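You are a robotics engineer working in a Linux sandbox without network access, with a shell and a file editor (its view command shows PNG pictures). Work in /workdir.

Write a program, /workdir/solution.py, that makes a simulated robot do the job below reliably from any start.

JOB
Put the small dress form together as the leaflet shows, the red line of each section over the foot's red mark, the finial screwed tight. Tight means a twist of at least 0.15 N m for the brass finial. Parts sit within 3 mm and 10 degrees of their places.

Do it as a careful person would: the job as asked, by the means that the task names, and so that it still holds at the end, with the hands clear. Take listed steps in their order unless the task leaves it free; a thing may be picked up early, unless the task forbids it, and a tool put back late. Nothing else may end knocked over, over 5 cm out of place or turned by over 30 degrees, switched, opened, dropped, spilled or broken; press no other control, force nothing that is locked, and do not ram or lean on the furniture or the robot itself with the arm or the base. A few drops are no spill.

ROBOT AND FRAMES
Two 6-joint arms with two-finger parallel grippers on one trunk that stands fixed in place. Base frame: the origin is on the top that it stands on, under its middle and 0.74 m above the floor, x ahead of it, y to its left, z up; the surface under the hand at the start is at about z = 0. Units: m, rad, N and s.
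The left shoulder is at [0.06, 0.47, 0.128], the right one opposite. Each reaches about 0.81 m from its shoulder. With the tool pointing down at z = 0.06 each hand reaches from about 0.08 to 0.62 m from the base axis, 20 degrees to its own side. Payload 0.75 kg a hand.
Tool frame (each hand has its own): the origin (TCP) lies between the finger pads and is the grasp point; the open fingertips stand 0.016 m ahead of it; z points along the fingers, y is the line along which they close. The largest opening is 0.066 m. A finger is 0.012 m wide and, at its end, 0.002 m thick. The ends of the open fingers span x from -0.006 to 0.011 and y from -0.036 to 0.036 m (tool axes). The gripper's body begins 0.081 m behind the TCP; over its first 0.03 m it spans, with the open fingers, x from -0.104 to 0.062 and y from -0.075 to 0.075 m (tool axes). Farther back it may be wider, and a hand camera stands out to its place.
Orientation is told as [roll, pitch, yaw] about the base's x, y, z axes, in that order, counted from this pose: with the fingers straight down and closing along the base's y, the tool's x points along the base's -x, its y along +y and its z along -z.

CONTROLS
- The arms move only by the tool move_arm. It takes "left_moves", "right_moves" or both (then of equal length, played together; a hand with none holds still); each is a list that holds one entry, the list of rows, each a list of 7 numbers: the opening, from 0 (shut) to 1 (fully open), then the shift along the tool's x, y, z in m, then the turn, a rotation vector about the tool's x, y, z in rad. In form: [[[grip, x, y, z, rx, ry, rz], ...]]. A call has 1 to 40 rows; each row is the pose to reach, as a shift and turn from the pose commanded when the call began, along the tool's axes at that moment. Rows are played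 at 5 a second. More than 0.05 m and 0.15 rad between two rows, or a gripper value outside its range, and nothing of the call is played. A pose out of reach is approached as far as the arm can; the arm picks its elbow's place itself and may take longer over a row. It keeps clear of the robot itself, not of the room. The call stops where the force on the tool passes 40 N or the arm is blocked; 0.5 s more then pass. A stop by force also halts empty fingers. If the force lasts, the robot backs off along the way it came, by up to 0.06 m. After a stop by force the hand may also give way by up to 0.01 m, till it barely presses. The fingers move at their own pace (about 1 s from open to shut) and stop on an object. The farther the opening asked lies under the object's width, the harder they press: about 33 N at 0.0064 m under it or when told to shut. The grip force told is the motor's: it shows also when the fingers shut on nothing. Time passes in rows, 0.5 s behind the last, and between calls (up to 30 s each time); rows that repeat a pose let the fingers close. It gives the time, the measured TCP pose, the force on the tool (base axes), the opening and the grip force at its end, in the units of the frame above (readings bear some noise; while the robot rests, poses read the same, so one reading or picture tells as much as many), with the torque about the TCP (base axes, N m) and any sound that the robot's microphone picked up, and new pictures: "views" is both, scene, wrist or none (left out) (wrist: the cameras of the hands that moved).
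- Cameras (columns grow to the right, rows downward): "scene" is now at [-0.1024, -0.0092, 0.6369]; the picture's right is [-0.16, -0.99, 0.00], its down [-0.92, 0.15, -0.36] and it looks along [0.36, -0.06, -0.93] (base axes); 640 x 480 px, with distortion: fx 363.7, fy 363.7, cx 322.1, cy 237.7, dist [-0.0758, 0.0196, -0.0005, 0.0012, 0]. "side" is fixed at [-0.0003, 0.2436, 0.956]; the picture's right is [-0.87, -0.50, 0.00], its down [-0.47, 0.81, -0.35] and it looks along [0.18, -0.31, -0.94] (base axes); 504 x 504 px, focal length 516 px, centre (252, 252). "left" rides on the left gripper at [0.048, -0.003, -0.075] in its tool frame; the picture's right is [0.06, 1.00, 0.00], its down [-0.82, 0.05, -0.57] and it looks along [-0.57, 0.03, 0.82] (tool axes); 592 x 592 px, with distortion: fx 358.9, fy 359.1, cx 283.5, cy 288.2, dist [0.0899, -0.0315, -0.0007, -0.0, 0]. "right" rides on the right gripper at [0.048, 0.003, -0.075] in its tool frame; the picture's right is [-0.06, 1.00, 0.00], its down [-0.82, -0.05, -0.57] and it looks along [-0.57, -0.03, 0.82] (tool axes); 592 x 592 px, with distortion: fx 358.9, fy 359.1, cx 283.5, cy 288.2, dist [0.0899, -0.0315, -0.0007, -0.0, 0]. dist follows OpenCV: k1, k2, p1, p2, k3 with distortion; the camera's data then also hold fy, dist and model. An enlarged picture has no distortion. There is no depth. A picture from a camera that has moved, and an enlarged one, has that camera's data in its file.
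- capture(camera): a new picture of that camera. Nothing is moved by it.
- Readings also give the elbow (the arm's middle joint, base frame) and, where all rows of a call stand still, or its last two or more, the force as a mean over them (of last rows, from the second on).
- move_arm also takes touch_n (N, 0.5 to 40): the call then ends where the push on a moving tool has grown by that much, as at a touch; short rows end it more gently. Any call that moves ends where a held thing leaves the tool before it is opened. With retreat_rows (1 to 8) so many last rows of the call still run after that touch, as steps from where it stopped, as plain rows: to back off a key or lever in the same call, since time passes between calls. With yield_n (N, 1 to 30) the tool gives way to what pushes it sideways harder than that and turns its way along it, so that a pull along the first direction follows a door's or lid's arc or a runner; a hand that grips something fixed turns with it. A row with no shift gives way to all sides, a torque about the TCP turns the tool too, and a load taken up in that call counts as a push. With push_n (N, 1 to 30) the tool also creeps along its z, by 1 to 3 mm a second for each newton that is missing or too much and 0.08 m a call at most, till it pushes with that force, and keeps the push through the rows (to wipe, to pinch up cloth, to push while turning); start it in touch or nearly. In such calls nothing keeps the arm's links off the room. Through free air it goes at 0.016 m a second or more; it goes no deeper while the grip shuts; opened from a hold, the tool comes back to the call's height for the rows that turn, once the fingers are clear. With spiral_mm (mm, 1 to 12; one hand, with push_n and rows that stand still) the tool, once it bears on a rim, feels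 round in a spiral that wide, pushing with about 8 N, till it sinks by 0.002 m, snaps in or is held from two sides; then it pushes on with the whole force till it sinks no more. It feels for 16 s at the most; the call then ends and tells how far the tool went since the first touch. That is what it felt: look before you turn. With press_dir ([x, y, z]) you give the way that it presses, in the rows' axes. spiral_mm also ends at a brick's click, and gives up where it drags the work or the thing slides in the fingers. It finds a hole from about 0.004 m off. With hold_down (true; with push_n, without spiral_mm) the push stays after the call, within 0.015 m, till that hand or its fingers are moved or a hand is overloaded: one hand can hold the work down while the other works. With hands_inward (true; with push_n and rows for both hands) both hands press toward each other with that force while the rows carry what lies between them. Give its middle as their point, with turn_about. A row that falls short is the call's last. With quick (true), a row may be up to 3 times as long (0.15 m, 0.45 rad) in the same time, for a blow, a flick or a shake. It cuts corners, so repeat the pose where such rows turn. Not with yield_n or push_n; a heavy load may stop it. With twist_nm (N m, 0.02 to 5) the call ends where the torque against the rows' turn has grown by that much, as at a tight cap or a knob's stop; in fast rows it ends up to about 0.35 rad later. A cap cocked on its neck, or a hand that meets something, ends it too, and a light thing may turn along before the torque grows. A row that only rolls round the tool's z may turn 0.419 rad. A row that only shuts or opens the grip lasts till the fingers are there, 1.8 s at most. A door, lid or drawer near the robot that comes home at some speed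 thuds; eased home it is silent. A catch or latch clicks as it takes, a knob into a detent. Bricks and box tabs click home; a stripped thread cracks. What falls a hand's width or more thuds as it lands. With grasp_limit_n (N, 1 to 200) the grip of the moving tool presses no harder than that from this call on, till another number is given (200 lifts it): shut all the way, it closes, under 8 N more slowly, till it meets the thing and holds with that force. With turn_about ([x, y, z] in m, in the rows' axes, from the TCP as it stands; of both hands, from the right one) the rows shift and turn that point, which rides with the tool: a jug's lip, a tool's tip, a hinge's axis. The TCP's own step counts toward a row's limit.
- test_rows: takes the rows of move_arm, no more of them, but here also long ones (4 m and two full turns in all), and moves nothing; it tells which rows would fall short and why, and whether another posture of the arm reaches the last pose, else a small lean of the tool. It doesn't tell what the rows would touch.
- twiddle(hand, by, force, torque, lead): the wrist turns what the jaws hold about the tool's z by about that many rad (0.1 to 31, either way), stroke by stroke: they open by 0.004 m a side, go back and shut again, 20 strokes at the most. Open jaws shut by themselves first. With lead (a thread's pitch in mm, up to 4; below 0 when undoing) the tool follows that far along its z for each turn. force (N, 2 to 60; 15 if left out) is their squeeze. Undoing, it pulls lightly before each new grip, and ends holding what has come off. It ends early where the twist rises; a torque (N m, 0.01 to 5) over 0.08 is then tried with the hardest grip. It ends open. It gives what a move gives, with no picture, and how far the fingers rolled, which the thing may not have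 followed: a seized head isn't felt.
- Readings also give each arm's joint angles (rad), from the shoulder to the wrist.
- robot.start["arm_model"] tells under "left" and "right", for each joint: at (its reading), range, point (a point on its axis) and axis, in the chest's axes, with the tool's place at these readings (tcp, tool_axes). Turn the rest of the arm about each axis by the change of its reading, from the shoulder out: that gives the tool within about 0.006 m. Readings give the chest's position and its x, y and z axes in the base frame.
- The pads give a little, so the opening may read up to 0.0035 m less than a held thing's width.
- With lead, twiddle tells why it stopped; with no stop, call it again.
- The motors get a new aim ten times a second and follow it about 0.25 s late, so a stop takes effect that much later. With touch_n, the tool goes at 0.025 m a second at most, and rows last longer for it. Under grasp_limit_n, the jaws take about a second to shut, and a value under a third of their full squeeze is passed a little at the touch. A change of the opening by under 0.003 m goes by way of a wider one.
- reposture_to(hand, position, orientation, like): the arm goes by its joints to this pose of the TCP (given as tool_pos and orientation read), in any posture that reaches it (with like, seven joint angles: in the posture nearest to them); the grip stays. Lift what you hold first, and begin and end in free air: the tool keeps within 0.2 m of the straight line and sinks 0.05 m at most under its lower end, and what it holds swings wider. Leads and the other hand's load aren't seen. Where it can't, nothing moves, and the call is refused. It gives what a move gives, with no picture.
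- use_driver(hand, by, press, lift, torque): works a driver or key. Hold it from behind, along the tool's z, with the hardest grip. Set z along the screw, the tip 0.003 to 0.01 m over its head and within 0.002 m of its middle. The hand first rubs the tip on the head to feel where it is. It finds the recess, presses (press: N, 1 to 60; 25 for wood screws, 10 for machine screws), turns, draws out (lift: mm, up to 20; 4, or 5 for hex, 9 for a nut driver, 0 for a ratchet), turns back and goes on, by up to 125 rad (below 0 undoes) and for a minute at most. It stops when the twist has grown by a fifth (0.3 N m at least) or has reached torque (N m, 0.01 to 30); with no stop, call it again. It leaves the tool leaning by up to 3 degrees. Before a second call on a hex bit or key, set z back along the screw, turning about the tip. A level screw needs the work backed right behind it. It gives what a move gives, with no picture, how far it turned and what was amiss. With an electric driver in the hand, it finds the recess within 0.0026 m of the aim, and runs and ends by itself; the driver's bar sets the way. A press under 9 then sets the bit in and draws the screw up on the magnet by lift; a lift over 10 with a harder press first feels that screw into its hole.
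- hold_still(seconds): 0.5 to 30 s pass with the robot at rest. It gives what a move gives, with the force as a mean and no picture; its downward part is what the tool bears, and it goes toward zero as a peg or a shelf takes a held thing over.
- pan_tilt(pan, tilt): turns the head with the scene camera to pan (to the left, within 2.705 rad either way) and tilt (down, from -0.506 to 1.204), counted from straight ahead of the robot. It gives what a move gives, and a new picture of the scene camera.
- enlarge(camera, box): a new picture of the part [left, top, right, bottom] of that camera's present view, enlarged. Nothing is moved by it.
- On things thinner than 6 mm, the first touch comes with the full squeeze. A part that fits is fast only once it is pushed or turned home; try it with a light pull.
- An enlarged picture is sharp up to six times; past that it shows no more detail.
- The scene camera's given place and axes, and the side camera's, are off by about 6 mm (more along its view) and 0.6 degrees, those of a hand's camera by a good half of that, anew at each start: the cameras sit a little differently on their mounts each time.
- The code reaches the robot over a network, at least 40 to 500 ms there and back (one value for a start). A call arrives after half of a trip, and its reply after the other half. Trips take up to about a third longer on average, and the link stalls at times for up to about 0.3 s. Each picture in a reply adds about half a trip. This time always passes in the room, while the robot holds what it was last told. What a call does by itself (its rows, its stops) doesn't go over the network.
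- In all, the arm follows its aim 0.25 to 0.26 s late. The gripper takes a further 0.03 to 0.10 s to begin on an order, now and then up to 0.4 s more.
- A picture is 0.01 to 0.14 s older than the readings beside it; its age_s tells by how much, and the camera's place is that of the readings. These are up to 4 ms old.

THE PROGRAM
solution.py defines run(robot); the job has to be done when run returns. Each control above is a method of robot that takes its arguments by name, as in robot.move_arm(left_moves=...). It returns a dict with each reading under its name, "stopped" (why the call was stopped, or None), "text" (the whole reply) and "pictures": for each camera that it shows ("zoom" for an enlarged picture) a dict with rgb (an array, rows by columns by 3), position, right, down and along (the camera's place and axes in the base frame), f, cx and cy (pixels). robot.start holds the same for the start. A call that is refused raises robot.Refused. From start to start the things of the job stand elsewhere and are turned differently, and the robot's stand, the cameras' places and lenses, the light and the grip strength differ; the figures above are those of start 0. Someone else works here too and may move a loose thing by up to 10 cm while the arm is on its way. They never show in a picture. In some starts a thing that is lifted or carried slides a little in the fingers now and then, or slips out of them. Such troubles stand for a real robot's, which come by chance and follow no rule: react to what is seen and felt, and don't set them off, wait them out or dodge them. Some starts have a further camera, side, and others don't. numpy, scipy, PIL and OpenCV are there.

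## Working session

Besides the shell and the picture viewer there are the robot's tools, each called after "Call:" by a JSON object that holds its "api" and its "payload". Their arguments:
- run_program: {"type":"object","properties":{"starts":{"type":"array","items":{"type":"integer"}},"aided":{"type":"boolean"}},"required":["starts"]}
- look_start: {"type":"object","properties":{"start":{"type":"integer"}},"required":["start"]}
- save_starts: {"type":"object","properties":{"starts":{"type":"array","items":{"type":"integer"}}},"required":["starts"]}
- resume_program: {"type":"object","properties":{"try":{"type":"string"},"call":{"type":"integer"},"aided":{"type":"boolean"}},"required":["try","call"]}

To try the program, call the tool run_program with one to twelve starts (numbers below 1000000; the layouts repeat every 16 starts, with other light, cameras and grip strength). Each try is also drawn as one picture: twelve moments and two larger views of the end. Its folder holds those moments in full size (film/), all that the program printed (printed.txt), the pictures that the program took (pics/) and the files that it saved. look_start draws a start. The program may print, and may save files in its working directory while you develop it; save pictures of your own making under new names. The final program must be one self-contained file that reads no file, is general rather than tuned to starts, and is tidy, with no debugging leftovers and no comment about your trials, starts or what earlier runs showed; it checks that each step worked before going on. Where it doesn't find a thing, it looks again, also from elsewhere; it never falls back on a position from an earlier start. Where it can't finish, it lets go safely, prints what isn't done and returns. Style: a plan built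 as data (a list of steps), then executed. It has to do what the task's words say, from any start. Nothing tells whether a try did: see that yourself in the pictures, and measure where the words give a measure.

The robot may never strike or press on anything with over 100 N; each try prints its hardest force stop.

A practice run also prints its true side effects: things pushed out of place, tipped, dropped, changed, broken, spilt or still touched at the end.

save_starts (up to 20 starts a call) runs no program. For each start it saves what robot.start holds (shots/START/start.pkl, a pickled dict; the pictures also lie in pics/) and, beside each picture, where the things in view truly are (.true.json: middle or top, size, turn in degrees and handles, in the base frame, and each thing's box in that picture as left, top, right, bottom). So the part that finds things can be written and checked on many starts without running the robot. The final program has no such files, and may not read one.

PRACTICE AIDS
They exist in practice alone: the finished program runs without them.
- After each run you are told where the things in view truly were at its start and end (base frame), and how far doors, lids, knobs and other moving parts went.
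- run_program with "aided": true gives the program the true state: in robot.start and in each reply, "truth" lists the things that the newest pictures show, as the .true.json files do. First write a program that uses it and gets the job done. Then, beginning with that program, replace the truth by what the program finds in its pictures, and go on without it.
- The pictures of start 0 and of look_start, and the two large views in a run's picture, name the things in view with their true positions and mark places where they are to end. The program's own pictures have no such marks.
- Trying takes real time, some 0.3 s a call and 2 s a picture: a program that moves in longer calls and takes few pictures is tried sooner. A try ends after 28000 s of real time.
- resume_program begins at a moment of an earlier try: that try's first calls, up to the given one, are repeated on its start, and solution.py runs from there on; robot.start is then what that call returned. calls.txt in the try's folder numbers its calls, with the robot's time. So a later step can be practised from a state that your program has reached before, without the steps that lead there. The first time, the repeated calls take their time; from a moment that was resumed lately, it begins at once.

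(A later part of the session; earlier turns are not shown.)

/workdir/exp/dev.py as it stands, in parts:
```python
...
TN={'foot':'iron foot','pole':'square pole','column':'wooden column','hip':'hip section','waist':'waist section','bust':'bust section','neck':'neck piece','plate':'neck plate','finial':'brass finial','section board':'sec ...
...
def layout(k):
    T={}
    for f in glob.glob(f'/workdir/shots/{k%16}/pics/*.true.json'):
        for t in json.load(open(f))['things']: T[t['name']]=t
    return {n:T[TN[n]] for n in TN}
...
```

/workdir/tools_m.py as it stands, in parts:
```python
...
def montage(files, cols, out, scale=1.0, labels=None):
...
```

```bash
cd /workdir && cat src/f_find.py src/g_arm.py exp/dev.py exp/base.py exp/t4.py
```

```text
# ---------------------------------------------------------------- finding things

HALF_TURN = pose(about_z(np.pi))


def red_vote(view, shape, T, hiders):
    """Millimetres of the red line that show where they should, less those that don't."""
    X = apply(T, shape.red[:, 0])
    facing = np.sum(shape.red[:, 2] @ T[:3, :3].T * unit(view.eye - X), 1) > 0.25
    X = X[facing & view.inside(view.project(X))]
    X = X[in_sight(X, view.eye, [(shape, T, -0.3 * MM), *hiders])]
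    if not len(X):
        return 0.0
    across = X[:, None] + np.outer([-3, -1.5, 0, 1.5, 3], T[:3, 0]) * MM
    return np.sum(2 * view.colour(view.project(across), "red").max(1) - 1)


def mark_of(thing, tilt):
    """What gives the thing away at this tilt: a colour or the hole, its place on the thing and its radius."""
    if thing.looks.mark == "canvas" and tilt in (0, 180):
        return "hole", UP * thing.shape.height * (tilt == 0), 6 * MM
    box = thing.shape.solids[1].box if thing.name == "pole" else thing.shape.box
    return thing.looks.mark, box.mean(0), np.sort(box[1] - box[0])[1] / 2


def seeds(view, mark, radius, height, hiders, count=5):
    """Places at this height where the mark gathers at about its size."""
    step = max(2 * MM, radius / 20)
    grid = np.stack(np.meshgrid(*(np.arange(a, b, step) for a, b in TABLE.T), [height]), -1)[:, :, 0]
    pixels = view.project(grid)

    def blur(values, size):
        return cv2.GaussianBlur(values.astype(np.float32), (0, 0), size / step)

    if mark == "hole":
        light, wood = blur(view.sample(view.shades, pixels)[..., 0], MM), blur(view.colour(pixels, "wood"), MM)
        ring = [np.round(level(a)[:2] * 11 * MM / step).astype(int) for a in np.arange(12) * np.pi / 6]
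        light_around, wood_around = (np.array([np.roll(m, k, (0, 1)) for k in ring]) for m in (light, wood))
        gathered = (light_around.mean(0) - 0.5 * light_around.std(0) - blur(light, 3 * MM) - 0.15) * wood_around.mean(0)
    else:
        marked = view.colour(pixels, mark)
        gathered = blur(marked, 0.55 * radius) - 2 * blur(marked, 2 * radius)
    peaks = (gathered == cv2.dilate(gathered, np.ones([int(2 * radius / step) | 1] * 2, np.uint8))) & (gathered > 0.03)
    places = grid[peaks][np.argsort(-gathered[peaks])]
    return places[in_sight(places + 0.03 * (places - view.eye), view.eye, hiders) | (radius > 0.05)][:count]


def rest_spreads(thing, T):
    """How far a thing that was just found may be from where it seems, as the arguments of scatter."""
    middle = pose(None, apply(T, thing.shape.middle))
    if thing.name in FLAT:
        return np.array([20, 20, 0.3]) * MM, np.array([0.1, 0.1, 20]) * DEG, middle
    return np.array([20, 20, 5]) * MM, np.array([4 if thing.name == "pole" else 10] * 2 + [30]) * DEG, middle


def patches(view, thing, T):
    """Pixels just inside the thing's outline, which should show its colours, and just outside, which shouldn't."""
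    shape = thing.shape
    cloud = shape.solids[0].corners.reshape(-1, 3) if thing.name == "pole" else shape.cloud[::len(shape.cloud) // 500 + 1]
    hull = cv2.convexHull(view.project(apply(T, cloud)).astype(np.float32))[:, 0]
    loop = np.vstack([hull, hull[:1]])
    run = np.r_[0, np.cumsum(norm(np.diff(loop, axis=0)))]
    rim = np.stack([np.interp(np.arange(40) * run[-1] / 40, run, loop[:, k]) for k in (0, 1)], 1)
    outward = unit(np.roll(rim, -1, 0) - np.roll(rim, 1, 0))[:, ::-1] * [1, -1]
    aside = outward * view.scale(T[:3, 3]) * (3 * MM + 0.02 * np.ptp(shape.box, axis=0)[0])
    return [(rim - aside, thing.looks.colours, 0.5), (rim + aside, (thing.looks.mark,), -0.5)]


def likeness(view, thing, sighting, hiders):
    """How well edges, colours and the red line agree with the thing in that pose."""
    if sighting.count < 20:
        return 0.0
    within, without = (view.colour(patch[view.inside(patch) | ~view.inside(patch).any()], *names).mean()
                       for patch, names, _ in patches(view, thing, sighting.T))
    return (sighting.share * min(1, (within - without) / 0.6)
            + 0.06 * np.tanh(red_vote(view, thing.shape, sighting.T, hiders) / 15))


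def laid_out(view, thing, R, spot, place, reach):
    """The score and the pose of the thing, turned so, where it fits best with its spot about at the place."""
    T, score = pose(R, place - R @ spot), 0.0
    for _ in range(1 + (reach > 40 * MM)):
        trace = view.trace(thing.shape, T, spacing=4)
        if len(trace) > 20:
            T, score = view.slide(T, trace, reach, 2 * MM + reach / 25, patches(view, thing, T))
            T = pose(R, view.at_height(view.project(apply(T, spot)), place[2]) - R @ spot)
    return score, T


def candidates(view, thing, hiders, slack):
    """Likeness and pose of the thing wherever it may be, the best first. Slack is what the camera's error adds."""
    shape, results = thing.shape, []
    for tilt in thing.looks.tilts:
        mark, spot, radius = mark_of(thing, tilt)
        tipped = about_x(tilt * DEG)
        height = spot @ tipped[2] - (shape.cloud @ tipped[2]).min() + (0 if thing.name in FLAT else 5 * MM)
        for place in seeds(view, mark, radius, height, hiders):
            tried = [laid_out(view, thing, about_z(yaw * DEG) @ tipped, spot, place, 4 * MM + 0.5 * radius)
                     for yaw in thing.looks.turns]
            for score, T in sorted(tried, key=lambda t: -t[0])[:3]:
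                if score > 0.4:
                    sighting = view.fit(shape, T, T, scatter(T, *rest_spreads(thing, T)) + slack(T), hiders)
                    odd = 0.04 * (tilt != 0) + 0.5 * (angle_between(sighting.T[:3, 2], UP) - abs(tilt) * DEG) ** 2
                    results.append((likeness(view, thing, sighting, hiders) - odd, sighting.T))
    return sorted(results, key=lambda r: -r[0])


# ---------------------------------------------------------------- the arm's joints and body
# Joint angles are the same for both arms here, and poses count from the shoulder.

UPPER_ARM, ELBOW_BEND, FOREARM, WRIST_TO_TCP = np.hypot(0.3, 0.06), np.arctan2(0.06, 0.3), 0.3, 0.1998
LOWEST = np.array([-2.6, -1.7, 0.45, -2.9, 0.2, -2.9])
HIGHEST = np.array([2.6, 1.15, 3.0, 2.9, 2.05, 2.9])
OPENING = 0.066
DOWN = np.diag([-1.0, 1.0, -1.0])


def link_poses(q):
    """The poses of the upper arm, the forearm, the wrist and the tool."""
    upper = about_z(q[0]) @ about_y(q[1])
    fore = upper @ about_y(q[2])
    wrist = fore @ about_z(q[3]) @ about_y(q[4])
    elbow = upper @ [0.06, 0, 0.3]
    centre = elbow + fore[:, 2] * FOREARM
    return (pose(upper), pose(fore, elbow), pose(wrist, centre),
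            pose(wrist @ about_z(q[5]), centre + wrist[:, 2] * WRIST_TO_TCP))


def tool_pose(q):
    return link_poses(q)[3]


def joints_for(T):
    """The joint angles that reach the pose, or come nearest, with the elbow up and the wrist bent forward."""
    centre = T[:3, 3] - T[:3, 2] * WRIST_TO_TCP
    span = np.clip(norm(centre), 0.05, UPPER_ARM + FOREARM - 1e-9)
    raised = np.arccos((UPPER_ARM ** 2 + span ** 2 - FOREARM ** 2) / (2 * UPPER_ARM * span))
    bent = np.arccos((span ** 2 - UPPER_ARM ** 2 - FOREARM ** 2) / (2 * UPPER_ARM * FOREARM))
    q0, q1, q2 = heading(centre), angle_between(centre, UP) - raised - ELBOW_BEND, bent + ELBOW_BEND
    M = (about_z(q0) @ about_y(q1 + q2)).T @ T[:3, :3]
    return np.array([q0, q1, q2, heading(M[:, 2]), np.arccos(np.clip(M[2, 2], -1, 1)), np.arctan2(M[2, 1], -M[2, 0])])


def within_range(q):
    return bool(np.all(q > LOWEST) and np.all(q < HIGHEST))


def joint_axes(q):
    """Each joint's axis and a point on it."""
    upper, fore, wrist, _ = link_poses(q)
    return (np.array([UP, upper[:3, 1], upper[:3, 1], fore[:3, 2], wrist[:3, 1], wrist[:3, 2]]),
            np.array([upper[:3, 3]] * 2 + [fore[:3, 3]] + [wrist[:3, 3]] * 3))


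def gravity_torques(q, load):
    upper, fore, wrist, tool = link_poses(q)
    masses = [(0.8, 1, apply(upper, [0.04, 0, 0.195])), (0.32, 2, apply(fore, [0, 0, 0.105])),
              (0.41, 3, apply(fore, [0, 0, 0.24])), (0.12, 4, apply(wrist, [0, 0, 0.045])),
              (0.65, 5, apply(tool, [-0.018, 0, -0.095])), (load, 5, tool[:3, 3])]
    axes, points = joint_axes(q)
    return sum(-9.81 * kg * np.sum(np.cross(UP, axes) * (at - points), 1) * (np.arange(6) <= last)
               for kg, last, at in masses)


class Linkage(Frame):
    """The tool as seen from the shoulder. Its unknowns are each joint's zero error and its give under load."""
    size = 12

    def __init__(self, shoulder):
        super().__init__(np.eye(4), shoulder)
        self.errors, self.load, self.read = np.zeros(12), 0.0, np.zeros(6)

    def error(self, q):
        return self.errors[:6] + self.errors[6:] * gravity_torques(q, self.load)

    def nudge(self, step):
        self.errors = self.errors + step
        self.q = self.read + self.error(self.read)
        self.local = tool_pose(self.q)

    def slopes(self):
        axes, points = joint_axes(self.q)
        J = np.kron(np.eye(2), self.parent.T[:3, :3]) @ np.c_[np.cross(axes, self.local[:3, 3] - points), axes].T
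        return np.c_[J, J * gravity_torques(self.read, self.load)]


def block(x, y, z):
    return Prism([(end, *x, *y) for end in z])


def pointing(azimuth, tilt):
    """The tool's axes when it leans from straight down toward the azimuth, its camera underneath."""
    return about_z(azimuth) @ about_y(-tilt) @ DOWN


# The link that each piece rides on, its shape, and how far it keeps off things when it has to come close.
BODY = [
    (0, Shape([block((-25, 25), (-50, 50), (90, 300)), block((0, 85), (-50, 50), (275, 325))], spacing=30 * MM), 15 * MM),
    (1, Shape([block((-25, 25), (-42, 42), (-20, 90)), block((-22, 22), (-28, 28), (90, 320))], spacing=22 * MM), 12 * MM),
    (2, Shape([block((-45, 22), (-30, 30), (-15, 70))], spacing=18 * MM), 10 * MM),
    (3, Shape([block((-22, 22), (-75, 75), (-100, -81)), block((-45, 25), (-25, 25), (-135, -100)),
               block((-108, -45), (-25, 25), (-143, -103)), block((22, 62), (-18, 18), (-105, -78))],
              spacing=8 * MM), 6 * MM),
]
FINGERS = {side: Shape([Prism([(z, x0, x1, *sorted((0, side * thick))) for z, x0, x1, thick in
                               [(-81, -28, 30, 30), (-50, -28, 30, 24), (16, -6, 9, 2.5)]])], spacing=5 * MM)
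           for side in (-1, 1)}
PEDESTAL = Shape([Lathe([(-128, 104), (-108, 104), (-107, 75), (-50, 70), (-49, 62), (30, 62)], sharp=(1, 2, 3, 4))],
                 spacing=6 * MM)  # from the shoulder
MAST = Shape([Lathe([(0, 54), (12, 54)]), block((-35, 35), (-35, 35), (0, 50)),
              Prism([(40, -35, 15, -22, 22), (600, -175, -125, -22, 22)])], spacing=6 * MM)
import sys,glob,json,pickle,time; sys.path.insert(0,'/workdir')
exec(compile(''.join(open(f).read() for f in sorted(glob.glob('/workdir/src/*.py'))),'/workdir/tmp/all.py','exec'))
open('/workdir/tmp/all.py','w').write(''.join(open(f).read() for f in sorted(glob.glob('/workdir/src/*.py'))))
from tools_m import montage
np.set_printoptions(precision=3,suppress=True,linewidth=200)
TN={'foot':'iron foot','pole':'square pole','column':'wooden column','hip':'hip section','waist':'waist section','bust':'bust section','neck':'neck piece','plate':'neck plate','finial':'brass finial','section board':'section board','pole board':'pole board','leaflet':'dress form leaflet'}
def loadpic(f):
    p=json.load(open(f[:-4]+'.json')); p={k:(np.array(v) if isinstance(v,list) else v) for k,v in p.items()}
    p['rgb']=cv2.imread(f)[:,:,::-1].copy(); return p
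def layout(k):
    T={}
    for f in glob.glob(f'/workdir/shots/{k%16}/pics/*.true.json'):
        for t in json.load(open(f))['things']: T[t['name']]=t
    return {n:T[TN[n]] for n in TN}
def true_pose(n,t):
    shape=SHAPES[n]
    if n=='pole': R=about_z(t['yaw']*DEG)@turn([np.pi/2,0,0]); return pose(R,np.array(t['centre'])-R@[0,0,.1365])
    R=about_z(t['yaw']*DEG); p=np.array(t['centre'])-R@(shape.middle*[1,1,0])*(n!='leaflet'); p[2]=t['foot_top_z'][0]; return pose(R,p)
def draw(view,items,hiders=(),s=1,gamma=.8,im=None):
    if im is None:
        im=(255*(view.rgb[:,:,::-1]/255.)**gamma).astype(np.uint8)
        if s!=1: im=cv2.resize(im,None,fx=s,fy=s,interpolation=cv2.INTER_CUBIC)
    for shape,T in items:
        t=view.trace(shape,T,[h for h in hiders if h[0] is not shape])
        if len(t):
            X,px,nr=view.lay(T,t); o,c=view.edges_across(px,nr,3); ok=((abs(o)<1.5)*c).max(1)>.2
            for p,k in zip(px,ok): cv2.circle(im,tuple(np.round(((p+.5)*s-.5)*8).astype(int).tolist()),6,(0,255,0) if k else (255,0,255),-1,cv2.LINE_AA,3)
    return im
import numpy as np, pickle, time
from scipy.spatial.transform import Rotation as Rot
def rv(v): return Rot.from_rotvec(v).as_matrix()
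def logR(R): return Rot.from_matrix(R).as_rotvec()
def Rz(a): return rv([0,0,a])
def Ry(a): return rv([0,a,0])
def Rx(a): return rv([a,0,0])
def pose(R,p):
    T=np.eye(4); T[:3,:3]=R; T[:3,3]=p; return T
def inv(T): return pose(T[:3,:3].T,-T[:3,:3].T@T[:3,3])
DOWN=np.diag([-1.,1,-1])
def from_rpy(o): return Rot.from_euler('xyz',o).as_matrix()@DOWN
def to_rpy(R): return Rot.from_matrix(R@DOWN).as_euler('xyz')
L1=np.hypot(.3,.06); A1=np.arctan2(.06,.3); L2=.3; L3=.1998
LIM=np.array([[-3.054,3.054],[-1.815,1.2217],[.035,3.106],[-3.054,3.054],[-1.8326,2.199],[-3.054,3.054]])
SG={'left':-1,'right':1}
def sh(h): return np.array([.06,-.47*SG[h],.128])
def fk(h,q,all=False):
    s=SG[h]; R0=Rz(s*q[0]); e=sh(h)+R0@Ry(q[1]+A1)@[0,0,L1]
    R2=R0@Ry(q[1]+q[2]); w=e+R2@[0,0,L2]
    R=R2@Rz(s*q[3])@Ry(q[4])@Rz(s*q[5])
    T=pose(R,w+R[:,2]*L3)
    return (T,e,w) if all else T
def wrap(a): return (a+np.pi)%(2*np.pi)-np.pi
def iks(h,T):
    s=SG[h]; w=T[:3,3]-T[:3,2]*L3-sh(h); d=np.linalg.norm(w)
    if d>L1+L2-1e-3: return []
    az=np.arctan2(w[1],w[0]); el=np.arctan2(np.hypot(w[0],w[1]),w[2])
    a=np.arccos((L1**2+d*d-L2**2)/(2*L1*d)); b=np.pi-np.arccos((L1**2+L2**2-d*d)/(2*L1*L2))
    q1=el-a-A1; q2=b+A1
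    M=(Rz(az)@Ry(q1+q2)).T@T[:3,:3]
    q4=np.arccos(np.clip(M[2,2],-1,1)); q3=np.arctan2(M[1,2],M[0,2]); q5=np.arctan2(M[2,1],-M[2,0])
    out=[np.array([s*az,q1,q2,s*q3,q4,s*q5]),np.array([s*az,q1,q2,s*wrap(q3+np.pi),-q4,s*wrap(q5+np.pi)])]
    return [q for q in out if np.all(q>LIM[:,0]) and np.all(q<LIM[:,1])]
def ik(h,T,near):
    c=iks(h,T)
    return min(c,key=lambda q:np.abs(q-near).sum()) if c else None
def tool(az,tilt,cam_up=False):
    """tool tilted from straight down toward azimuth az"""
    return Rz(az)@Ry(-tilt)@DOWN@(Rz(np.pi) if cam_up else np.eye(3))
class Bot:
    def __init__(s,robot):
        s.r=robot; s.log=[]; s.last=robot.start; s.n=0
        s.cmd={h:s.T(h) for h in SG}; s.grip={h:1. for h in SG}
    def q(s,h): return np.delete(np.array(s.last[h+'_joint angles']),2)
    def T(s,h): return pose(from_rpy(s.last[h+'_orientation']),s.last[h+'_tool_pos'])
    def call(s,name,**k):
        r=getattr(s.r,name)(**k); s.n+=1
        if 'left_tool_pos' in r: s.last=r
        e={a:b for a,b in r.items() if a!='pictures'}
        e['pics']={c:{a:b for a,b in p.items() if a!='rgb'} for c,p in r.get('pictures',{}).items()}
        e.update(n=s.n,call=name,args=k,cmd={h:T.copy() for h,T in s.cmd.items()},T={h:s.T(h) for h in SG},q={h:s.q(h) for h in SG})
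        s.log.append(e)
        if r.get('stopped'): print(s.n,name,'stopped',r['stopped'])
        return r
    def save(s): pickle.dump(s.log,open('log.pkl','wb'))
    def repo(s,h,T,like=None):
        k={} if like is None else dict(like=[float(x) for x in np.insert(like,2,0)])
        old=s.cmd[h]; s.cmd[h]=T.copy()
        try: return s.call('reposture_to',hand=h,position=T[:3,3].tolist(),orientation=to_rpy(T[:3,:3]).tolist(),**k)
        except s.r.Refused as e:
            s.cmd[h]=old; print('refused',e)
    def play(s,h,Ts,grip=None,**k):
        if grip is not None: s.grip[h]=grip
        for i in range(0,len(Ts),40):
            rows=[]
            for T in Ts[i:i+40]:
                D=inv(s.cmd[h])@T; rows.append([s.grip[h],*map(float,D[:3,3]),*map(float,logR(D[:3,:3]))])
            s.cmd[h]=Ts[i:i+40][-1].copy()
            r=s.call('move_arm',**{h+'_moves':[rows]},**k)
        return r
    def line(s,h,T,step=.03,ang=.12,hold=0,**k):
        A=s.cmd[h]; d=T[:3,3]-A[:3,3]; w=logR(A[:3,:3].T@T[:3,:3])
        n=max(1,int(np.ceil(max(np.linalg.norm(d)/step,np.linalg.norm(w)/ang))))
        return s.play(h,[pose(A[:3,:3]@rv(w*i/n),A[:3,3]+d*i/n) for i in range(1,n+1)]+[T]*hold,**k)
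    def joint(s,h,q1,hold=0,**k):
        q0=ik(h,s.cmd[h],s.q(h)); n=1
        while True:
            Ts=[fk(h,q0+(q1-q0)*i/n) for i in range(n+1)]
            if all(np.linalg.norm(a[:3,3]-b[:3,3])<.04 and np.linalg.norm(logR(a[:3,:3].T@b[:3,:3]))<.14 for a,b in zip(Ts,Ts[1:])) and np.abs(q1-q0).max()/n<.2: break
            n+=1
        return s.play(h,Ts[1:]+Ts[-1:]*hold,**k)
np.set_printoptions(precision=4,suppress=True,linewidth=200)
exec(open('exp/dev.py').read())
for d in sorted(glob.glob('runs/007*'))[int(sys.argv[1]):int(sys.argv[2])]:
    k=int(d.split('start')[1]); L=layout(k)
    p=stitched([loadpic(f) for f in sorted(glob.glob(d+'/pics/*zoom.png'))]); B=Belief(); cam=B.add(Frame(told_pose(p)),[.007]*3+[.012]*3); v=View(p,cam)
    v2=View(loadpic(sorted(glob.glob(d+'/pics/*scene.png'))[1]),cam)
    hid=[]; print(k)
    for n in LOOKS:
        t=B.add(Thing(n)); t0=time.time(); vv=v2 if n=='leaflet' else v
        def slack(T): G=lever(T[:3,3]-cam.T[:3,3]); return G@B.covariance(cam)@G.T
        c=candidates(vv,t,hid,slack); out=[]; seen=[]
        for sc,T in c:
            m=apply(T,t.shape.middle); e=norm((m-L[n]['centre'])[:2])*1000
            key=(round(e/12),round(np.degrees(np.arccos(T[2,2]))/40),round(heading(T[:3,0])/1.57) if n in('hip','waist','bust','pole board') else 0)
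            if key in seen: continue
            seen.append(key); out.append('%.2f e%d t%d y%d'%(sc,e,np.degrees(np.arccos(T[2,2])),wrap(np.degrees(heading(T[:3,0]))-L[n]['yaw'],360)))
        print('  %-13s %.1fs'%(n,time.time()-t0),' | '.join(out[:4]),L[n]['tilt'] or '')
        if c:
            T=c[0][1]; B.put(t,T); B.loosen(t,*rest_spreads(t,T)); s=vv.fit(t.shape,T,T,B.covariance(t,cam),hid,(2,1.3)); B.fuse(t,cam,s.T,s.weight)
            if 'board' not in n: hid.append((t.shape,t.T,.001))
```

```bash
cd /workdir && ls start0/pics shots/0 shots/0/pics runs runs/007_start13 runs/007_start13/pics && cat tools_m.py && python -c "
import pickle
s=pickle.load(open('shots/0/start.pkl','rb'))
for k,v in s.items():
    if k=='pictures':
        for c,p in v.items(): print(c,{a:(b if a!='rgb' else b.shape) for a,b in p.items()})
    elif k=='text': print(k,len(v))
    else: print(k,str(v)[:1500])
"; cat exp/e4.py exp/cal4.py
```

```text
runs:
002_start1
003_start9
004_start1
005_start7
006_start13
007_start13
007_start21
007_start41
007_start59
007_start78
007_start83

runs/007_start13:
calls.txt
film
film.png
log.pkl
pics
printed.txt
solution.py

runs/007_start13/pics:
000_left.json
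000_left.png
000_right.json
000_right.png
000_scene.json
000_scene.png
000_side.json
000_side.png
005_scene.json
005_scene.png
006_zoom.json
006_zoom.png
007_zoom.json
007_zoom.png
008_zoom.json
008_zoom.png
009_zoom.json
009_zoom.png
010_zoom.json
010_zoom.png
011_zoom.json
011_zoom.png
019_right.json
019_right.png
022_right.json
022_right.png
022_scene.json
022_scene.png
024_right.json
024_right.png
024_scene.json
024_scene.png
025_right.json
025_right.png
025_scene.json
025_scene.png
029_right.json
029_right.png
029_scene.json
029_scene.png

shots/0:
pics
start.pkl

shots/0/pics:
000_left.json
000_left.png
000_left.true.json
000_right.json
000_right.png
000_right.true.json
000_scene.json
000_scene.png
000_scene.true.json
000_side.json
000_side.png
000_side.true.json

start0/pics:
000_left.json
000_left.png
000_right.json
000_right.png
000_scene.json
000_scene.png
000_side.json
000_side.png
import cv2, numpy as np
def montage(files, cols, out, scale=1.0, labels=None):
    ims=[cv2.imread(f) if isinstance(f,str) else f for f in files]
    ims=[cv2.resize(i,None,fx=scale,fy=scale,interpolation=cv2.INTER_AREA if scale<1 else cv2.INTER_CUBIC) for i in ims]
    h=max(i.shape[0] for i in ims); w=max(i.shape[1] for i in ims)
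    rows=(len(ims)+cols-1)//cols
    M=np.zeros((rows*h,cols*w,3),np.uint8)
    for k,i in enumerate(ims):
        r,c=divmod(k,cols); M[r*h:r*h+i.shape[0],c*w:c*w+i.shape[1]]=i
        if labels: cv2.putText(M,str(labels[k]),(c*w+4,r*h+16),0,0.55,(0,255,255),1)
    cv2.imwrite(out,M)
stopped None
text 745
clock 0.0
left_tool_pos [0.2899, 0.0118, 0.2191]
left_orientation [0.014, 0.007, -0.002]
left_ft_force [1.4, -1.0, 0.3]
left_torque [0.02, 0.02, 0.03]
left_grip_width 0.066
left_finger_force 0.1
left_joint angles [1.105, 0.649, 0.0, 0.627, 0.002, 1.883, 1.103]
left_elbow [0.1631, 0.2661, 0.331]
right_tool_pos [0.409, -0.3297, 0.2518]
right_orientation [-0.007, 0.011, 0.0]
right_ft_force [-0.3, -0.4, 0.0]
right_torque [0.02, 0.03, -0.01]
right_grip_width 0.066
right_finger_force 0.1
right_joint angles [0.384, 0.07, 0.0, 1.408, -0.002, 1.679, 0.382]
right_elbow [0.1339, -0.44, 0.4229]
chest position [-0.0001, -0.0002, 0.1281]
chest axes [[1.0, 0.0, 0.0], [0.0, 1.0, 0.0], [0.0, 0.0, 1.0]]
head pan, tilt [-0.159, 1.197]
scene {'position': array([-0.1024, -0.0092,  0.6369]), 'right': array([-0.159 , -0.9873,  0.    ]), 'down': array([-0.9192,  0.148 , -0.3649]), 'along': array([ 0.3603, -0.058 , -0.931 ]), 'f': 363.7, 'cx': 322.1, 'cy': 237.7, 'fy': 363.7, 'dist': array([-0.0758,  0.0196, -0.0005,  0.0012,  0.    ]), 'model': 'radial', 'age_s': 0.047, 'rgb': (480, 640, 3)}
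right {'position': array([ 0.361 , -0.326 ,  0.3269]), 'right': array([ 0.0584,  0.9982, -0.0059]), 'down': array([ 0.8233, -0.0447,  0.5658]), 'along': array([ 0.5645, -0.0379, -0.8246]), 'f': 358.9, 'cx': 283.5, 'cy': 288.2, 'fy': 359.1, 'dist': array([ 0.0899, -0.0315, -0.0007, -0.    ,  0.    ]), 'model': 'radial', 'age_s': 0.046, 'rgb': (592, 592, 3)}
left {'position': array([0.2425, 0.0084, 0.2935]), 'right': array([-0.0578,  0.9982,  0.0148]), 'down': array([0.8212, 0.0392, 0.5693]), 'along': array([ 0.5677,  0.045 , -0.822 ]), 'f': 358.9, 'cx': 283.5, 'cy': 288.2, 'fy': 359.1, 'dist': array([ 0.0899, -0.0315, -0.0007, -0.    ,  0.    ]), 'model': 'radial', 'age_s': 0.049, 'rgb': (592, 592, 3)}
side {'position': array([-3.000e-04,  2.436e-01,  9.560e-01]), 'right': array([-0.8669, -0.4985,  0.    ]), 'down': array([-0.4662,  0.8109, -0.3537]), 'along': array([ 0.1763, -0.3067, -0.9353]), 'f': 515.8, 'cx': 252.0, 'cy': 252.0, 'age_s': 0.09, 'rgb': (504, 504, 3)}
arm_model {'left': {'at': [1.10549, 0.64874, 0.0, 0.62605, 0.00087, 1.88251, 1.10235], 'range': [[-3.05433, 3.05433], [-1.81514, 1.22173], [0.0, 0.0], [0.03491, 3.10669], [-3.05433, 3.05433], [-1.8326, 2.19911], [-3.05433, 3.05433]], 'point': [[0.06, 0.47, -0.048], [0.06, 0.47, 0.0], [0.06, 0.47, 0.0], [0.1626, 0.2656, 0.2031], [0.2484, 0.0947, 0.2615], [0.2914, 0.0092, 0.2907], [0.2905, 0.0106, 0.1859]], 'axis': [[0.0, 0.0, -1.0], [0.8937, 0.4487, 0.0], [0.0, 0.0, 0.0], [0.8937, 0.4487, 0.0], [-0.4291, 0.8548, -0.2918], [0.8938, 0.4484, -0.0009], [0.0078, -0.0136, 0.9999]], 'slides': [False, False, False, False, False, False, False], 'tcp': [0.2899, 0.0119, 0.091], 'tool_axes': [[-1.0, 0.0026, 0.007], [0.0027, 0.9999, 0.0136], [-0.007, 0.0136, -0.9999]]}, 'right': {'at': [0.38327, 0.06894, 0.0, 1.40778, -0.0014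, 1.67813, 0.38153], 'range': [[-3.05433, 3.05433], [-1.81514, 1.22173], [0.0, 0.0], [0.03491, 3.10669], [-3.05433, 3.05433], [-1.8326, 2.19911], [-3.05433, 3.05433]], 'point': [[0.06, -0.47, -0.048], [0.06, -0.47, 0.0], [0.06, -0.47, 0.0], [0.1343, -0.4401, 0.2952], [0.3189, -0.3656, 0.314], [0.4113, -0.3284, 0.3234], [0.41, -0.329, 0.2187]], 'axis': [[0.0, 0.0, 1.0], [-0.374, 0.9274, 0.0], [0.0, 0.0, 0.0], [-0.374, 0.9274, 0.0], [0.9233, 0.3723, 0.094], [-0.3739, 0.9275, -0.0013], [-0.0118, -0.0062, -0.9999]], 'slides': [False, False, False, False, False, False, False], 'tcp': [0.409, -0.3296, 0.1237], 'tool_axes': [[-0.9999, -0.0008, 0.011], [-0.0008, 1.0, -0.0062], [-0.011, 
def run(robot):
    b=Bot(robot); tr={t['name']:t for t in robot.start['truth']}
    for h in SG:
        p=b.T(h)[:3,3]; b.repo(h,pose(tool(0,0),[min(p[0],.33),p[1],.3])); b.repo(h,pose(tool(0,0),[.33,-.47*SG[h],.28]))
    r=b.call('pan_tilt',pan=0,tilt=1.1); p=r['pictures']['scene']; print(r['text'][-600:])
    for v in (-.30,.09):
        for u in (-.78,-.26,.26):
            c=np.array([[u-.02,v-.015],[u+.54,v+.405]]); c=c*(1-.07*(c**2).sum(1))[:,None]*p['f']+[p['cx'],p['cy']]
            b.call('enlarge',camera='scene',box=[int(x) for x in c.ravel()])
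    c=np.array(tr['iron foot']['centre'])
    if abs(c[0]-.142)<.002 and abs(c[1]+.014)<.002:
        h='right'
        def go(T,**k):
            b.line(h,T,**k)
            for i in range(2): b.line(h,pose(T[:3,:3],b.cmd[h][:3,3]+.8*(T[:3,3]-b.T(h)[:3,3])))
        R=tool(0,0)
        go(pose(R,[c[0],c[1],.2])); go(pose(R,[c[0],c[1],.08]))
        b.line(h,pose(R,b.cmd[h][:3,3]-[0,0,.075]),step=.003,touch_n=12,views='wrist'); print(b.last['text'])
        T=b.T(h); b.cmd[h]=T.copy()
        b.line(h,pose(T[:3,:3],T[:3,3]+[0,0,.012]),step=.003,hold=2)
        b.line(h,b.cmd[h],grip=0,hold=5,views='both'); print(b.last['text'])
        foot=lambda:print([t for t in b.last['truth'] if t['name']=='iron foot'])
        print(b.call('hold_still',seconds=1)['text'])
        b.line(h,pose(b.cmd[h][:3,:3],b.cmd[h][:3,3]+[0,0,.03]),step=.005,hold=3,views='both'); print(b.last['text']); foot()
        b.line(h,pose(Rz(1.2)@b.cmd[h][:3,:3],b.cmd[h][:3,3]+[.04,-.06,0]),step=.005,hold=3,views='both'); foot()
        b.line(h,pose(b.cmd[h][:3,:3],b.cmd[h][:3,3]+[0,0,-.03]),step=.005,hold=3); print(b.last['right_ft_force'])
        b.line(h,b.cmd[h],grip=1,hold=5)
        b.line(h,pose(b.cmd[h][:3,:3],b.cmd[h][:3,3]+[0,0,.15]),views='both'); foot()
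    b.log[0]['truth0']=robot.start['truth']
    b.save()
exec(open('exp/cal3.py').read().split('for h in SG:')[0])
for h in SG:
    data=[]
    for k,Tc in C.items():
        if k[0]==h:
            e=L[k[1]-1]; q=ik(h,e['T'][h],e['q'][h]); qc=ik(h,e['cmd'][h],q); told=camT(e['pics'][h]); qp=ik(h,L[k[1]-2]['cmd'][h],q)
            data.append((q,qc,told,Tc,inv(fk(h,q))@told,qp,gravity(h,q)))
    groups={'off':(6,.03),'cam':(6,[.004]*3+[.006]*3),'flex':(6,[.01,.01,.01,.05,.05,.05]),'back':(6,.01),'dir':(6,.01),'base':(6,[.005]*3+[.01]*3),'len':(3,.003),'sin':(12,.01),'scale':(6,.01),'tool':(6,[.005]*3+[.03]*3)}
    for use in (['off','cam'],['off','cam','flex'],['off','cam','flex','back'],['off','cam','flex','dir'],['off','cam','flex','base'],['off','cam','flex','sin'],['off','cam','flex','scale'],['off','cam','flex','tool'],['off','cam','flex','back','dir'],['off','cam','flex','back','dir','base','tool']):
        sig=np.concatenate([np.broadcast_to(groups[u][1],groups[u][0]) for u in use])
        def un(x):
            p={u:np.zeros(groups[u][0]) for u in groups}; i=0
            for u in use: p[u]=x[i:i+groups[u][0]]; i+=groups[u][0]
            return p
        def res(x):
            p=un(x*sig); out=[]
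            for q,qc,told,Tc,M,qp,g in data:
                qt=q+p['off']+p['flex']*g+p['back']*np.tanh(g/.05)+p['dir']*np.sign(q-qp)+p['sin'][:6]*np.sin(q)+p['sin'][6:]*np.cos(q)+p['scale']*q
                T=pose(np.eye(3),sh(h))@pose(rv(p['base'][3:]),p['base'][:3])@pose(np.eye(3),-sh(h))@fk(h,qt)@pose(rv(p['tool'][3:]),p['tool'][:3])@M@pose(rv(p['cam'][3:]),p['cam'][:3])
                out.append(np.r_[(T[:3,3]-Tc[:3,3])*1000,np.degrees(logR(T[:3,:3]@Tc[:3,:3].T))])
            return np.array(out)
        r=least_squares(lambda x:np.r_[(res(x)/[.5,.5,.5,.12,.12,.12]).ravel(),x],np.zeros(len(sig)),loss='soft_l1')
        print(h,use,'rms',np.sqrt((res(r.x)**2).mean(0)).round(2))
        if len(use) in(3,5):
            p=un(r.x*sig)
            for u in use: print('    ',u,(p[u]*([1000]*3+[57.3]*3 if u in('cam','base','tool') else 57.3)).round(2))
    e=np.array([np.degrees(d[0]-d[1]) for d in data]); G=np.array([d[6] for d in data]); S=np.array([np.sign(d[1]-d[5]) for d in data])
    for j in range(6):
        A=np.c_[np.ones(len(e)),G[:,j],S[:,j]]; c=np.linalg.lstsq(A,e[:,j],rcond=1e-4)[0]; print('  servo',j,c.round(2),(A@c-e[:,j]).std().round(2))
```

View /workdir/start0/pics/000_scene.png

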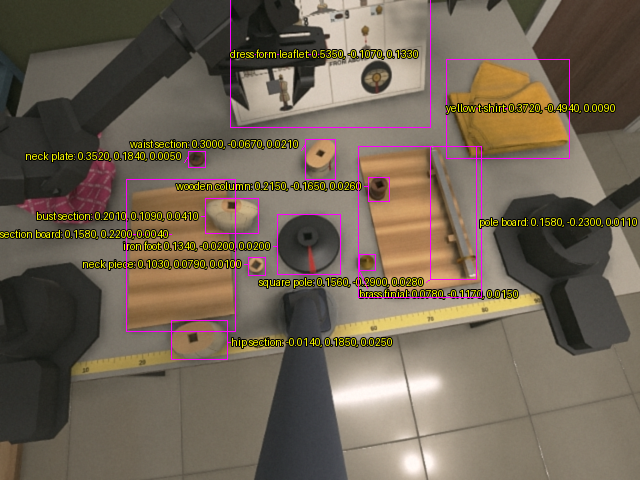

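View /workdir/start0/pics/000_side.png

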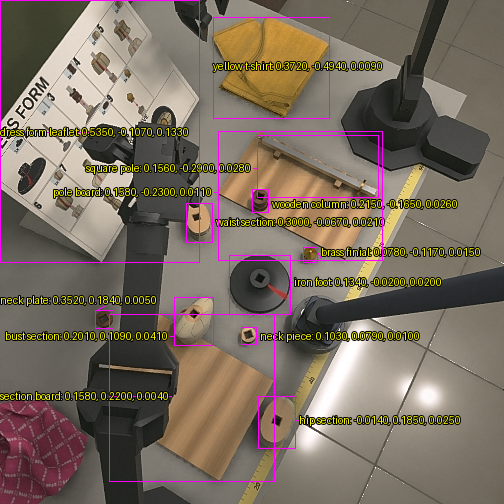

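```bash
cd /workdir && export LC_ALL=C OMP_NUM_THREADS=1 && cat > exp/l.py <<'E'
exec(open('exp/dev.py').read())
print(json.load(open('shots/5/pics/000_scene.true.json'))['things'][3])
for k in range(16):
    L=layout(k)
    print(k,' '.join('%s(%d,%d,%d%s)'%(n[:3] if 'board' not in n else n[0]+'B',L[n]['centre'][0]*1000,L[n]['centre'][1]*1000,L[n]['yaw'],' t%d'%L[n]['tilt'] if L[n]['tilt'] and L[n]['tilt']>2 else '') for n in TN))
names={}
for k in range(16):
    for f in glob.glob(f'/workdir/shots/{k}/pics/*.true.json'):
        for t in json.load(open(f))['things']:
            if t['name'] not in TN.values(): names.setdefault(k,{})[t['name']]=(np.round(np.array(t['centre'])*1000).astype(int).tolist(),np.round(np.array(t['size'])*1000).astype(int).tolist())
for k in names: print(k,names[k])
E
python exp/l.py; grep -h "" runs/007_start13/printed.txt | head -30
```

```text
{'name': 'hip section', 'centre': [0.288, 0.21, 0.033], 'size': [0.086, 0.055, 0.05], 'yaw': -113.0, 'tilt': 0, 'foot_top_z': [0.008, 0.058], 'box': [215, 169, 255, 205]}
0 foo(134,-20,-90) pol(156,-290,90 t90) col(215,-165,-78) hip(-14,185,97) wai(300,-67,-41) bus(201,109,83 t11) nec(103,79,48) pla(352,184,153) fin(78,-117,-121) sB(158,220,-90) pB(158,-230,-90) lea(535,-107,-85)
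1 foo(190,-76,-91) pol(170,-336,94 t90) col(328,-132,52) hip(345,112,-9 t9) wai(154,91,-9) bus(74,333,-153) nec(110,-255,14) pla(240,51,-119) fin(74,-76,180) sB(203,171,-97) pB(167,-276,-86) lea(528,-174,-110)
2 foo(238,32,-28) pol(178,-317,88 t90) col(207,-88,-7) hip(331,232,49 t8) wai(-8,312,91) bus(4,183,42) nec(288,-262,73) pla(183,366,12) fin(89,-90,106) sB(172,226,-89) pB(182,-257,-92) lea(527,-133,-99)
3 foo(154,11,107) pol(181,-321,84 t90) col(65,-173,35) hip(332,197,144 t7) wai(-3,151,150) bus(223,193,119) nec(288,-73,130) pla(98,291,63) fin(297,-226,118) sB(160,244,-86) pB(189,-262,-96) lea(534,-114,-77)
4 foo(166,-35,97) pol(134,-283,82 t90) col(177,-193,-134) hip(226,153,172) wai(78,308,23) bus(263,263,116) nec(316,64,-3) pla(-19,313,168) fin(119,-140,-7) sB(162,228,-94) pB(144,-224,-98) lea(546,-133,-108)
5 foo(139,-35,104) pol(195,-315,84 t90) col(175,-216,-84) hip(288,210,-113) wai(50,207,-132) bus(190,118,-23 t89) nec(250,-106,94) pla(-2,343,77) fin(108,118,95) sB(164,206,-94) pB(203,-255,-96) lea(554,-198,-92)
6 foo(155,12,168) pol(184,-249,99 t90) col(113,-146,-9) hip(215,297,150) wai(76,143,-147) bus(24,230,-1) nec(323,97,77) pla(341,163,38) fin(231,-104,-180) sB(158,270,-90) pB(176,-189,-81) lea(533,-74,-76)
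7 foo(190,4,-91) pol(176,-299,94 t90) col(206,-98,-160) hip(88,298,70) wai(79,141,113) bus(301,58,-81) nec(165,96,173) pla(-6,195,-71) fin(291,-29,-83) sB(158,220,-90) pB(173,-239,-86) lea(487,-108,-89)
8 foo(188,-60,-90) pol(124,-331,78 t90) col(277,-51,1) hip(71,330,-18) wai(27,170,22) bus(197,211,-173) nec(232,34,-175) pla(179,81,-169) fin(16,-109,9) sB(162,171,-87) pB(138,-273,-102) lea(449,-95,-93)
9 foo(193,3,-92) pol(155,-239,88 t90) col(179,112,7) hip(50,303,68) wai(91,188,-74 t11) bus(225,287,-91) nec(189,-304,143) pla(331,219,-179) fin(155,-62,100 t139) sB(152,289,-94) pB(159,-179,-92) lea(521,-53,-80)
10 foo(260,-44,-142) pol(117,-286,90 t90) col(118,63,-149) hip(167,177,-14) wai(8,185,30 t10) bus(157,299,-11) nec(164,-349,-28) pla(249,91,38) fin(69,-237,-68) sB(158,220,-90) pB(119,-226,-90) lea(550,-129,-81)
11 foo(181,-22,-117) pol(156,-340,90 t90) col(16,-184,124 t21) hip(312,-36,-82) wai(26,123,-112) bus(155,152,160) nec(323,-208,143) pla(297,227,158) fin(170,-137,-9) sB(163,186,-92) pB(158,-280,-90) lea(490,-185,-96)
12 foo(241,-36,30) pol(156,-340,90 t90) col(220,-219,160) hip(340,142,-97) wai(102,132,177) bus(136,281,-79 t13) nec(289,-210,115) pla(100,14,-17) fin(308,-161,83) sB(134,177,-93) pB(158,-280,-90) lea(554,-238,-91)
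13 foo(142,-14,26) pol(202,-316,100 t90) col(334,-108,44) hip(192,313,6) wai(104,119,89 t13) bus(300,65,-110) nec(126,-228,-91) pla(47,348,96) fin(226,94,169) sB(158,220,-90) pB(193,-257,-80) lea(480,-84,-93)
14 foo(238,-20,-3) pol(144,-302,88 t90) col(277,-127,-62) hip(300,271,-37) wai(93,140,130) bus(160,246,-92) nec(332,-193,-126) pla(21,322,159 t18) fin(141,-166,-170) sB(163,216,-92) pB(148,-242,-92) lea(508,-86,-94)
15 foo(232,35,-113) pol(123,-308,89 t90) col(212,-128,56) hip(251,200,29 t10) wai(-6,241,99) bus(182,298,22) nec(244,-76,-173) pla(96,287,-21) fin(71,-87,179) sB(108,220,-90) pB(126,-248,-91) lea(492,-169,-90)
refused it found no way there; nothing moved
torque: [0.03, 0.11, 0.04]
left_grip_width: 0.066
left_finger_force: 0.0
left_joint angles: [0.003, -0.26, 0.0, 1.698, 0.0, 1.731, 0.0]
left_elbow: [0.0401, 0.4702, 0.4328]
right_tool_pos: [0.333, -0.4692, 0.2726]
right_orientation: [0.002, 0.03, 0.002]
right_ft_force: [2.3, -0.6, 1.1]
right_torque: [0.01, 0.06, 0.02]
right_grip_width: 0.066
right_finger_force: 0.0
right_joint angles: [0.002, -0.257, 0.0, 1.696, 0.002, 1.731, 0.0]
right_elbow: [0.042, -0.47, 0.433]
chest position: [0.0, 0.0001, 0.1281]
chest axes: [[1.0, 0.0, 0.0], [0.0, 1.0, 0.0], [0.0, 0.0, 1.0]]
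head pan, tilt: [0.0, 1.098]
17 move_arm stopped stopped in row 16 (right hand): the force on the tool changed by as much as was asked; the commanded pose now lies on the row's line, as far along as the tool got
clock: 18.8
left_tool_pos: [0.3316, 0.4697, 0.2733]
left_orientation: [0.0, 0.024, 0.0]
left_ft_force: [0.8, -0.8, 0.9]
left_torque: [-0.02, 0.05, 0.0]
left_grip_width: 0.066
left_finger_force: 0.1
left_joint angles: [0.002, -0.264, 0.0, 1.702, 0.0, 1.73, 0.0]
left_elbow: [0.0391, 0.47, 0.433]
right_tool_pos: [0.142, -0.0135, 0.0423]
right_orientation: [-0.007, 0.002, -0.002]
right_ft_force: [-1.0, 0.2, -0.3]Traceback (most recent call last):
  File "/workdir/exp/l.py", line 10, in <module>
    if t['name'] not in TN.values(): names.setdefault(k,{})[t['name']]=(np.round(np.array(t['centre'])*1000).astype(int).tolist(),np.round(np.array(t['size'])*1000).astype(int).tolist())
                                                                                                                                                    ~^^^^^^^^
KeyError: 'size'
```

```bash
cd /workdir && export LC_ALL=C OMP_NUM_THREADS=1 && cat > exp/l.py <<'E'
exec(open('exp/dev.py').read())
names={}
for k in range(16):
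    for f in glob.glob(f'/workdir/shots/{k}/pics/*.true.json'):
        for t in json.load(open(f))['things']:
            if t['name'] not in TN.values(): names.setdefault(k,{})[t['name']]='%s %s'%(np.round(np.array(t['centre'])*1000).astype(int).tolist(),np.round(np.array(t.get('size',[0]))*1000).astype(int).tolist())
for k in names: print(k,names[k])
montage([f'shots/{k}/pics/000_scene.png' for k in range(16)],4,'tmp/m.png',.55,list(range(16)))
E
python exp/l.py; head -c 600 runs/007_start13/calls.txt
```

```text
0 {'yellow t-shirt': '[372, -494, 9] [0]'}
1 {'pink scarf': '[395, 408, 18] [0]', 'yellow t-shirt': '[372, -544, 9] [0]'}
2 {'pink scarf': '[395, 458, 18] [0]', 'yellow t-shirt': '[372, -494, 9] [0]'}
3 {'yellow t-shirt': '[372, -494, 9] [0]'}
4 {'yellow t-shirt': '[372, -494, 9] [0]', 'pink scarf': '[395, 458, 18] [0]'}
5 {'yellow t-shirt': '[372, -494, 9] [0]', 'pink scarf': '[395, 458, 18] [0]'}
6 {'yellow t-shirt': '[372, -444, 9] [0]', 'pink scarf': '[395, 508, 18] [0]'}
7 {'pink scarf': '[395, 458, 18] [0]', 'yellow t-shirt': '[372, -494, 9] [0]'}
8 {'yellow t-shirt': '[372, -544, 9] [0]', 'pink scarf': '[395, 408, 18] [0]'}
9 {'yellow t-shirt': '[372, -444, 9] [0]'}
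10 {'pink scarf': '[395, 458, 18] [0]', 'yellow t-shirt': '[372, -494, 9] [0]'}
11 {'pink scarf': '[395, 408, 18] [0]', 'yellow t-shirt': '[372, -544, 9] [0]'}
12 {'pink scarf': '[395, 408, 18] [0]', 'yellow t-shirt': '[372, -544, 9] [0]'}
13 {'yellow t-shirt': '[372, -494, 9] [0]'}
14 {'yellow t-shirt': '[372, -494, 9] [0]'}
15 {'pink scarf': '[345, 458, 18] [0]', 'yellow t-shirt': '[322, -494, 9] [0]'}
1 1.9 s reposture_to
2 3.0 s reposture_to
3 4.6 s reposture_to
4 5.7 s pan_tilt
5 5.8 s enlarge
6 5.9 s enlarge
7 6.0 s enlarge
8 6.1 s enlarge
9 6.2 s enlarge
10 6.2 s enlarge
11 10.3 s move_arm
12 11.0 s move_arm
13 11.8 s move_arm
14 13.4 s move_arm
15 14.1 s move_arm
16 14.9 s move_arm
17 18.8 s move_arm
18 20.9 s move_arm
19 23.4 s move_arm
20 25.1 s hold_still
21 27.4 s move_arm
22 31.7 s move_arm
23 34.1 s move_arm
24 36.7 s move_arm
25 38.2 s move_arm
```

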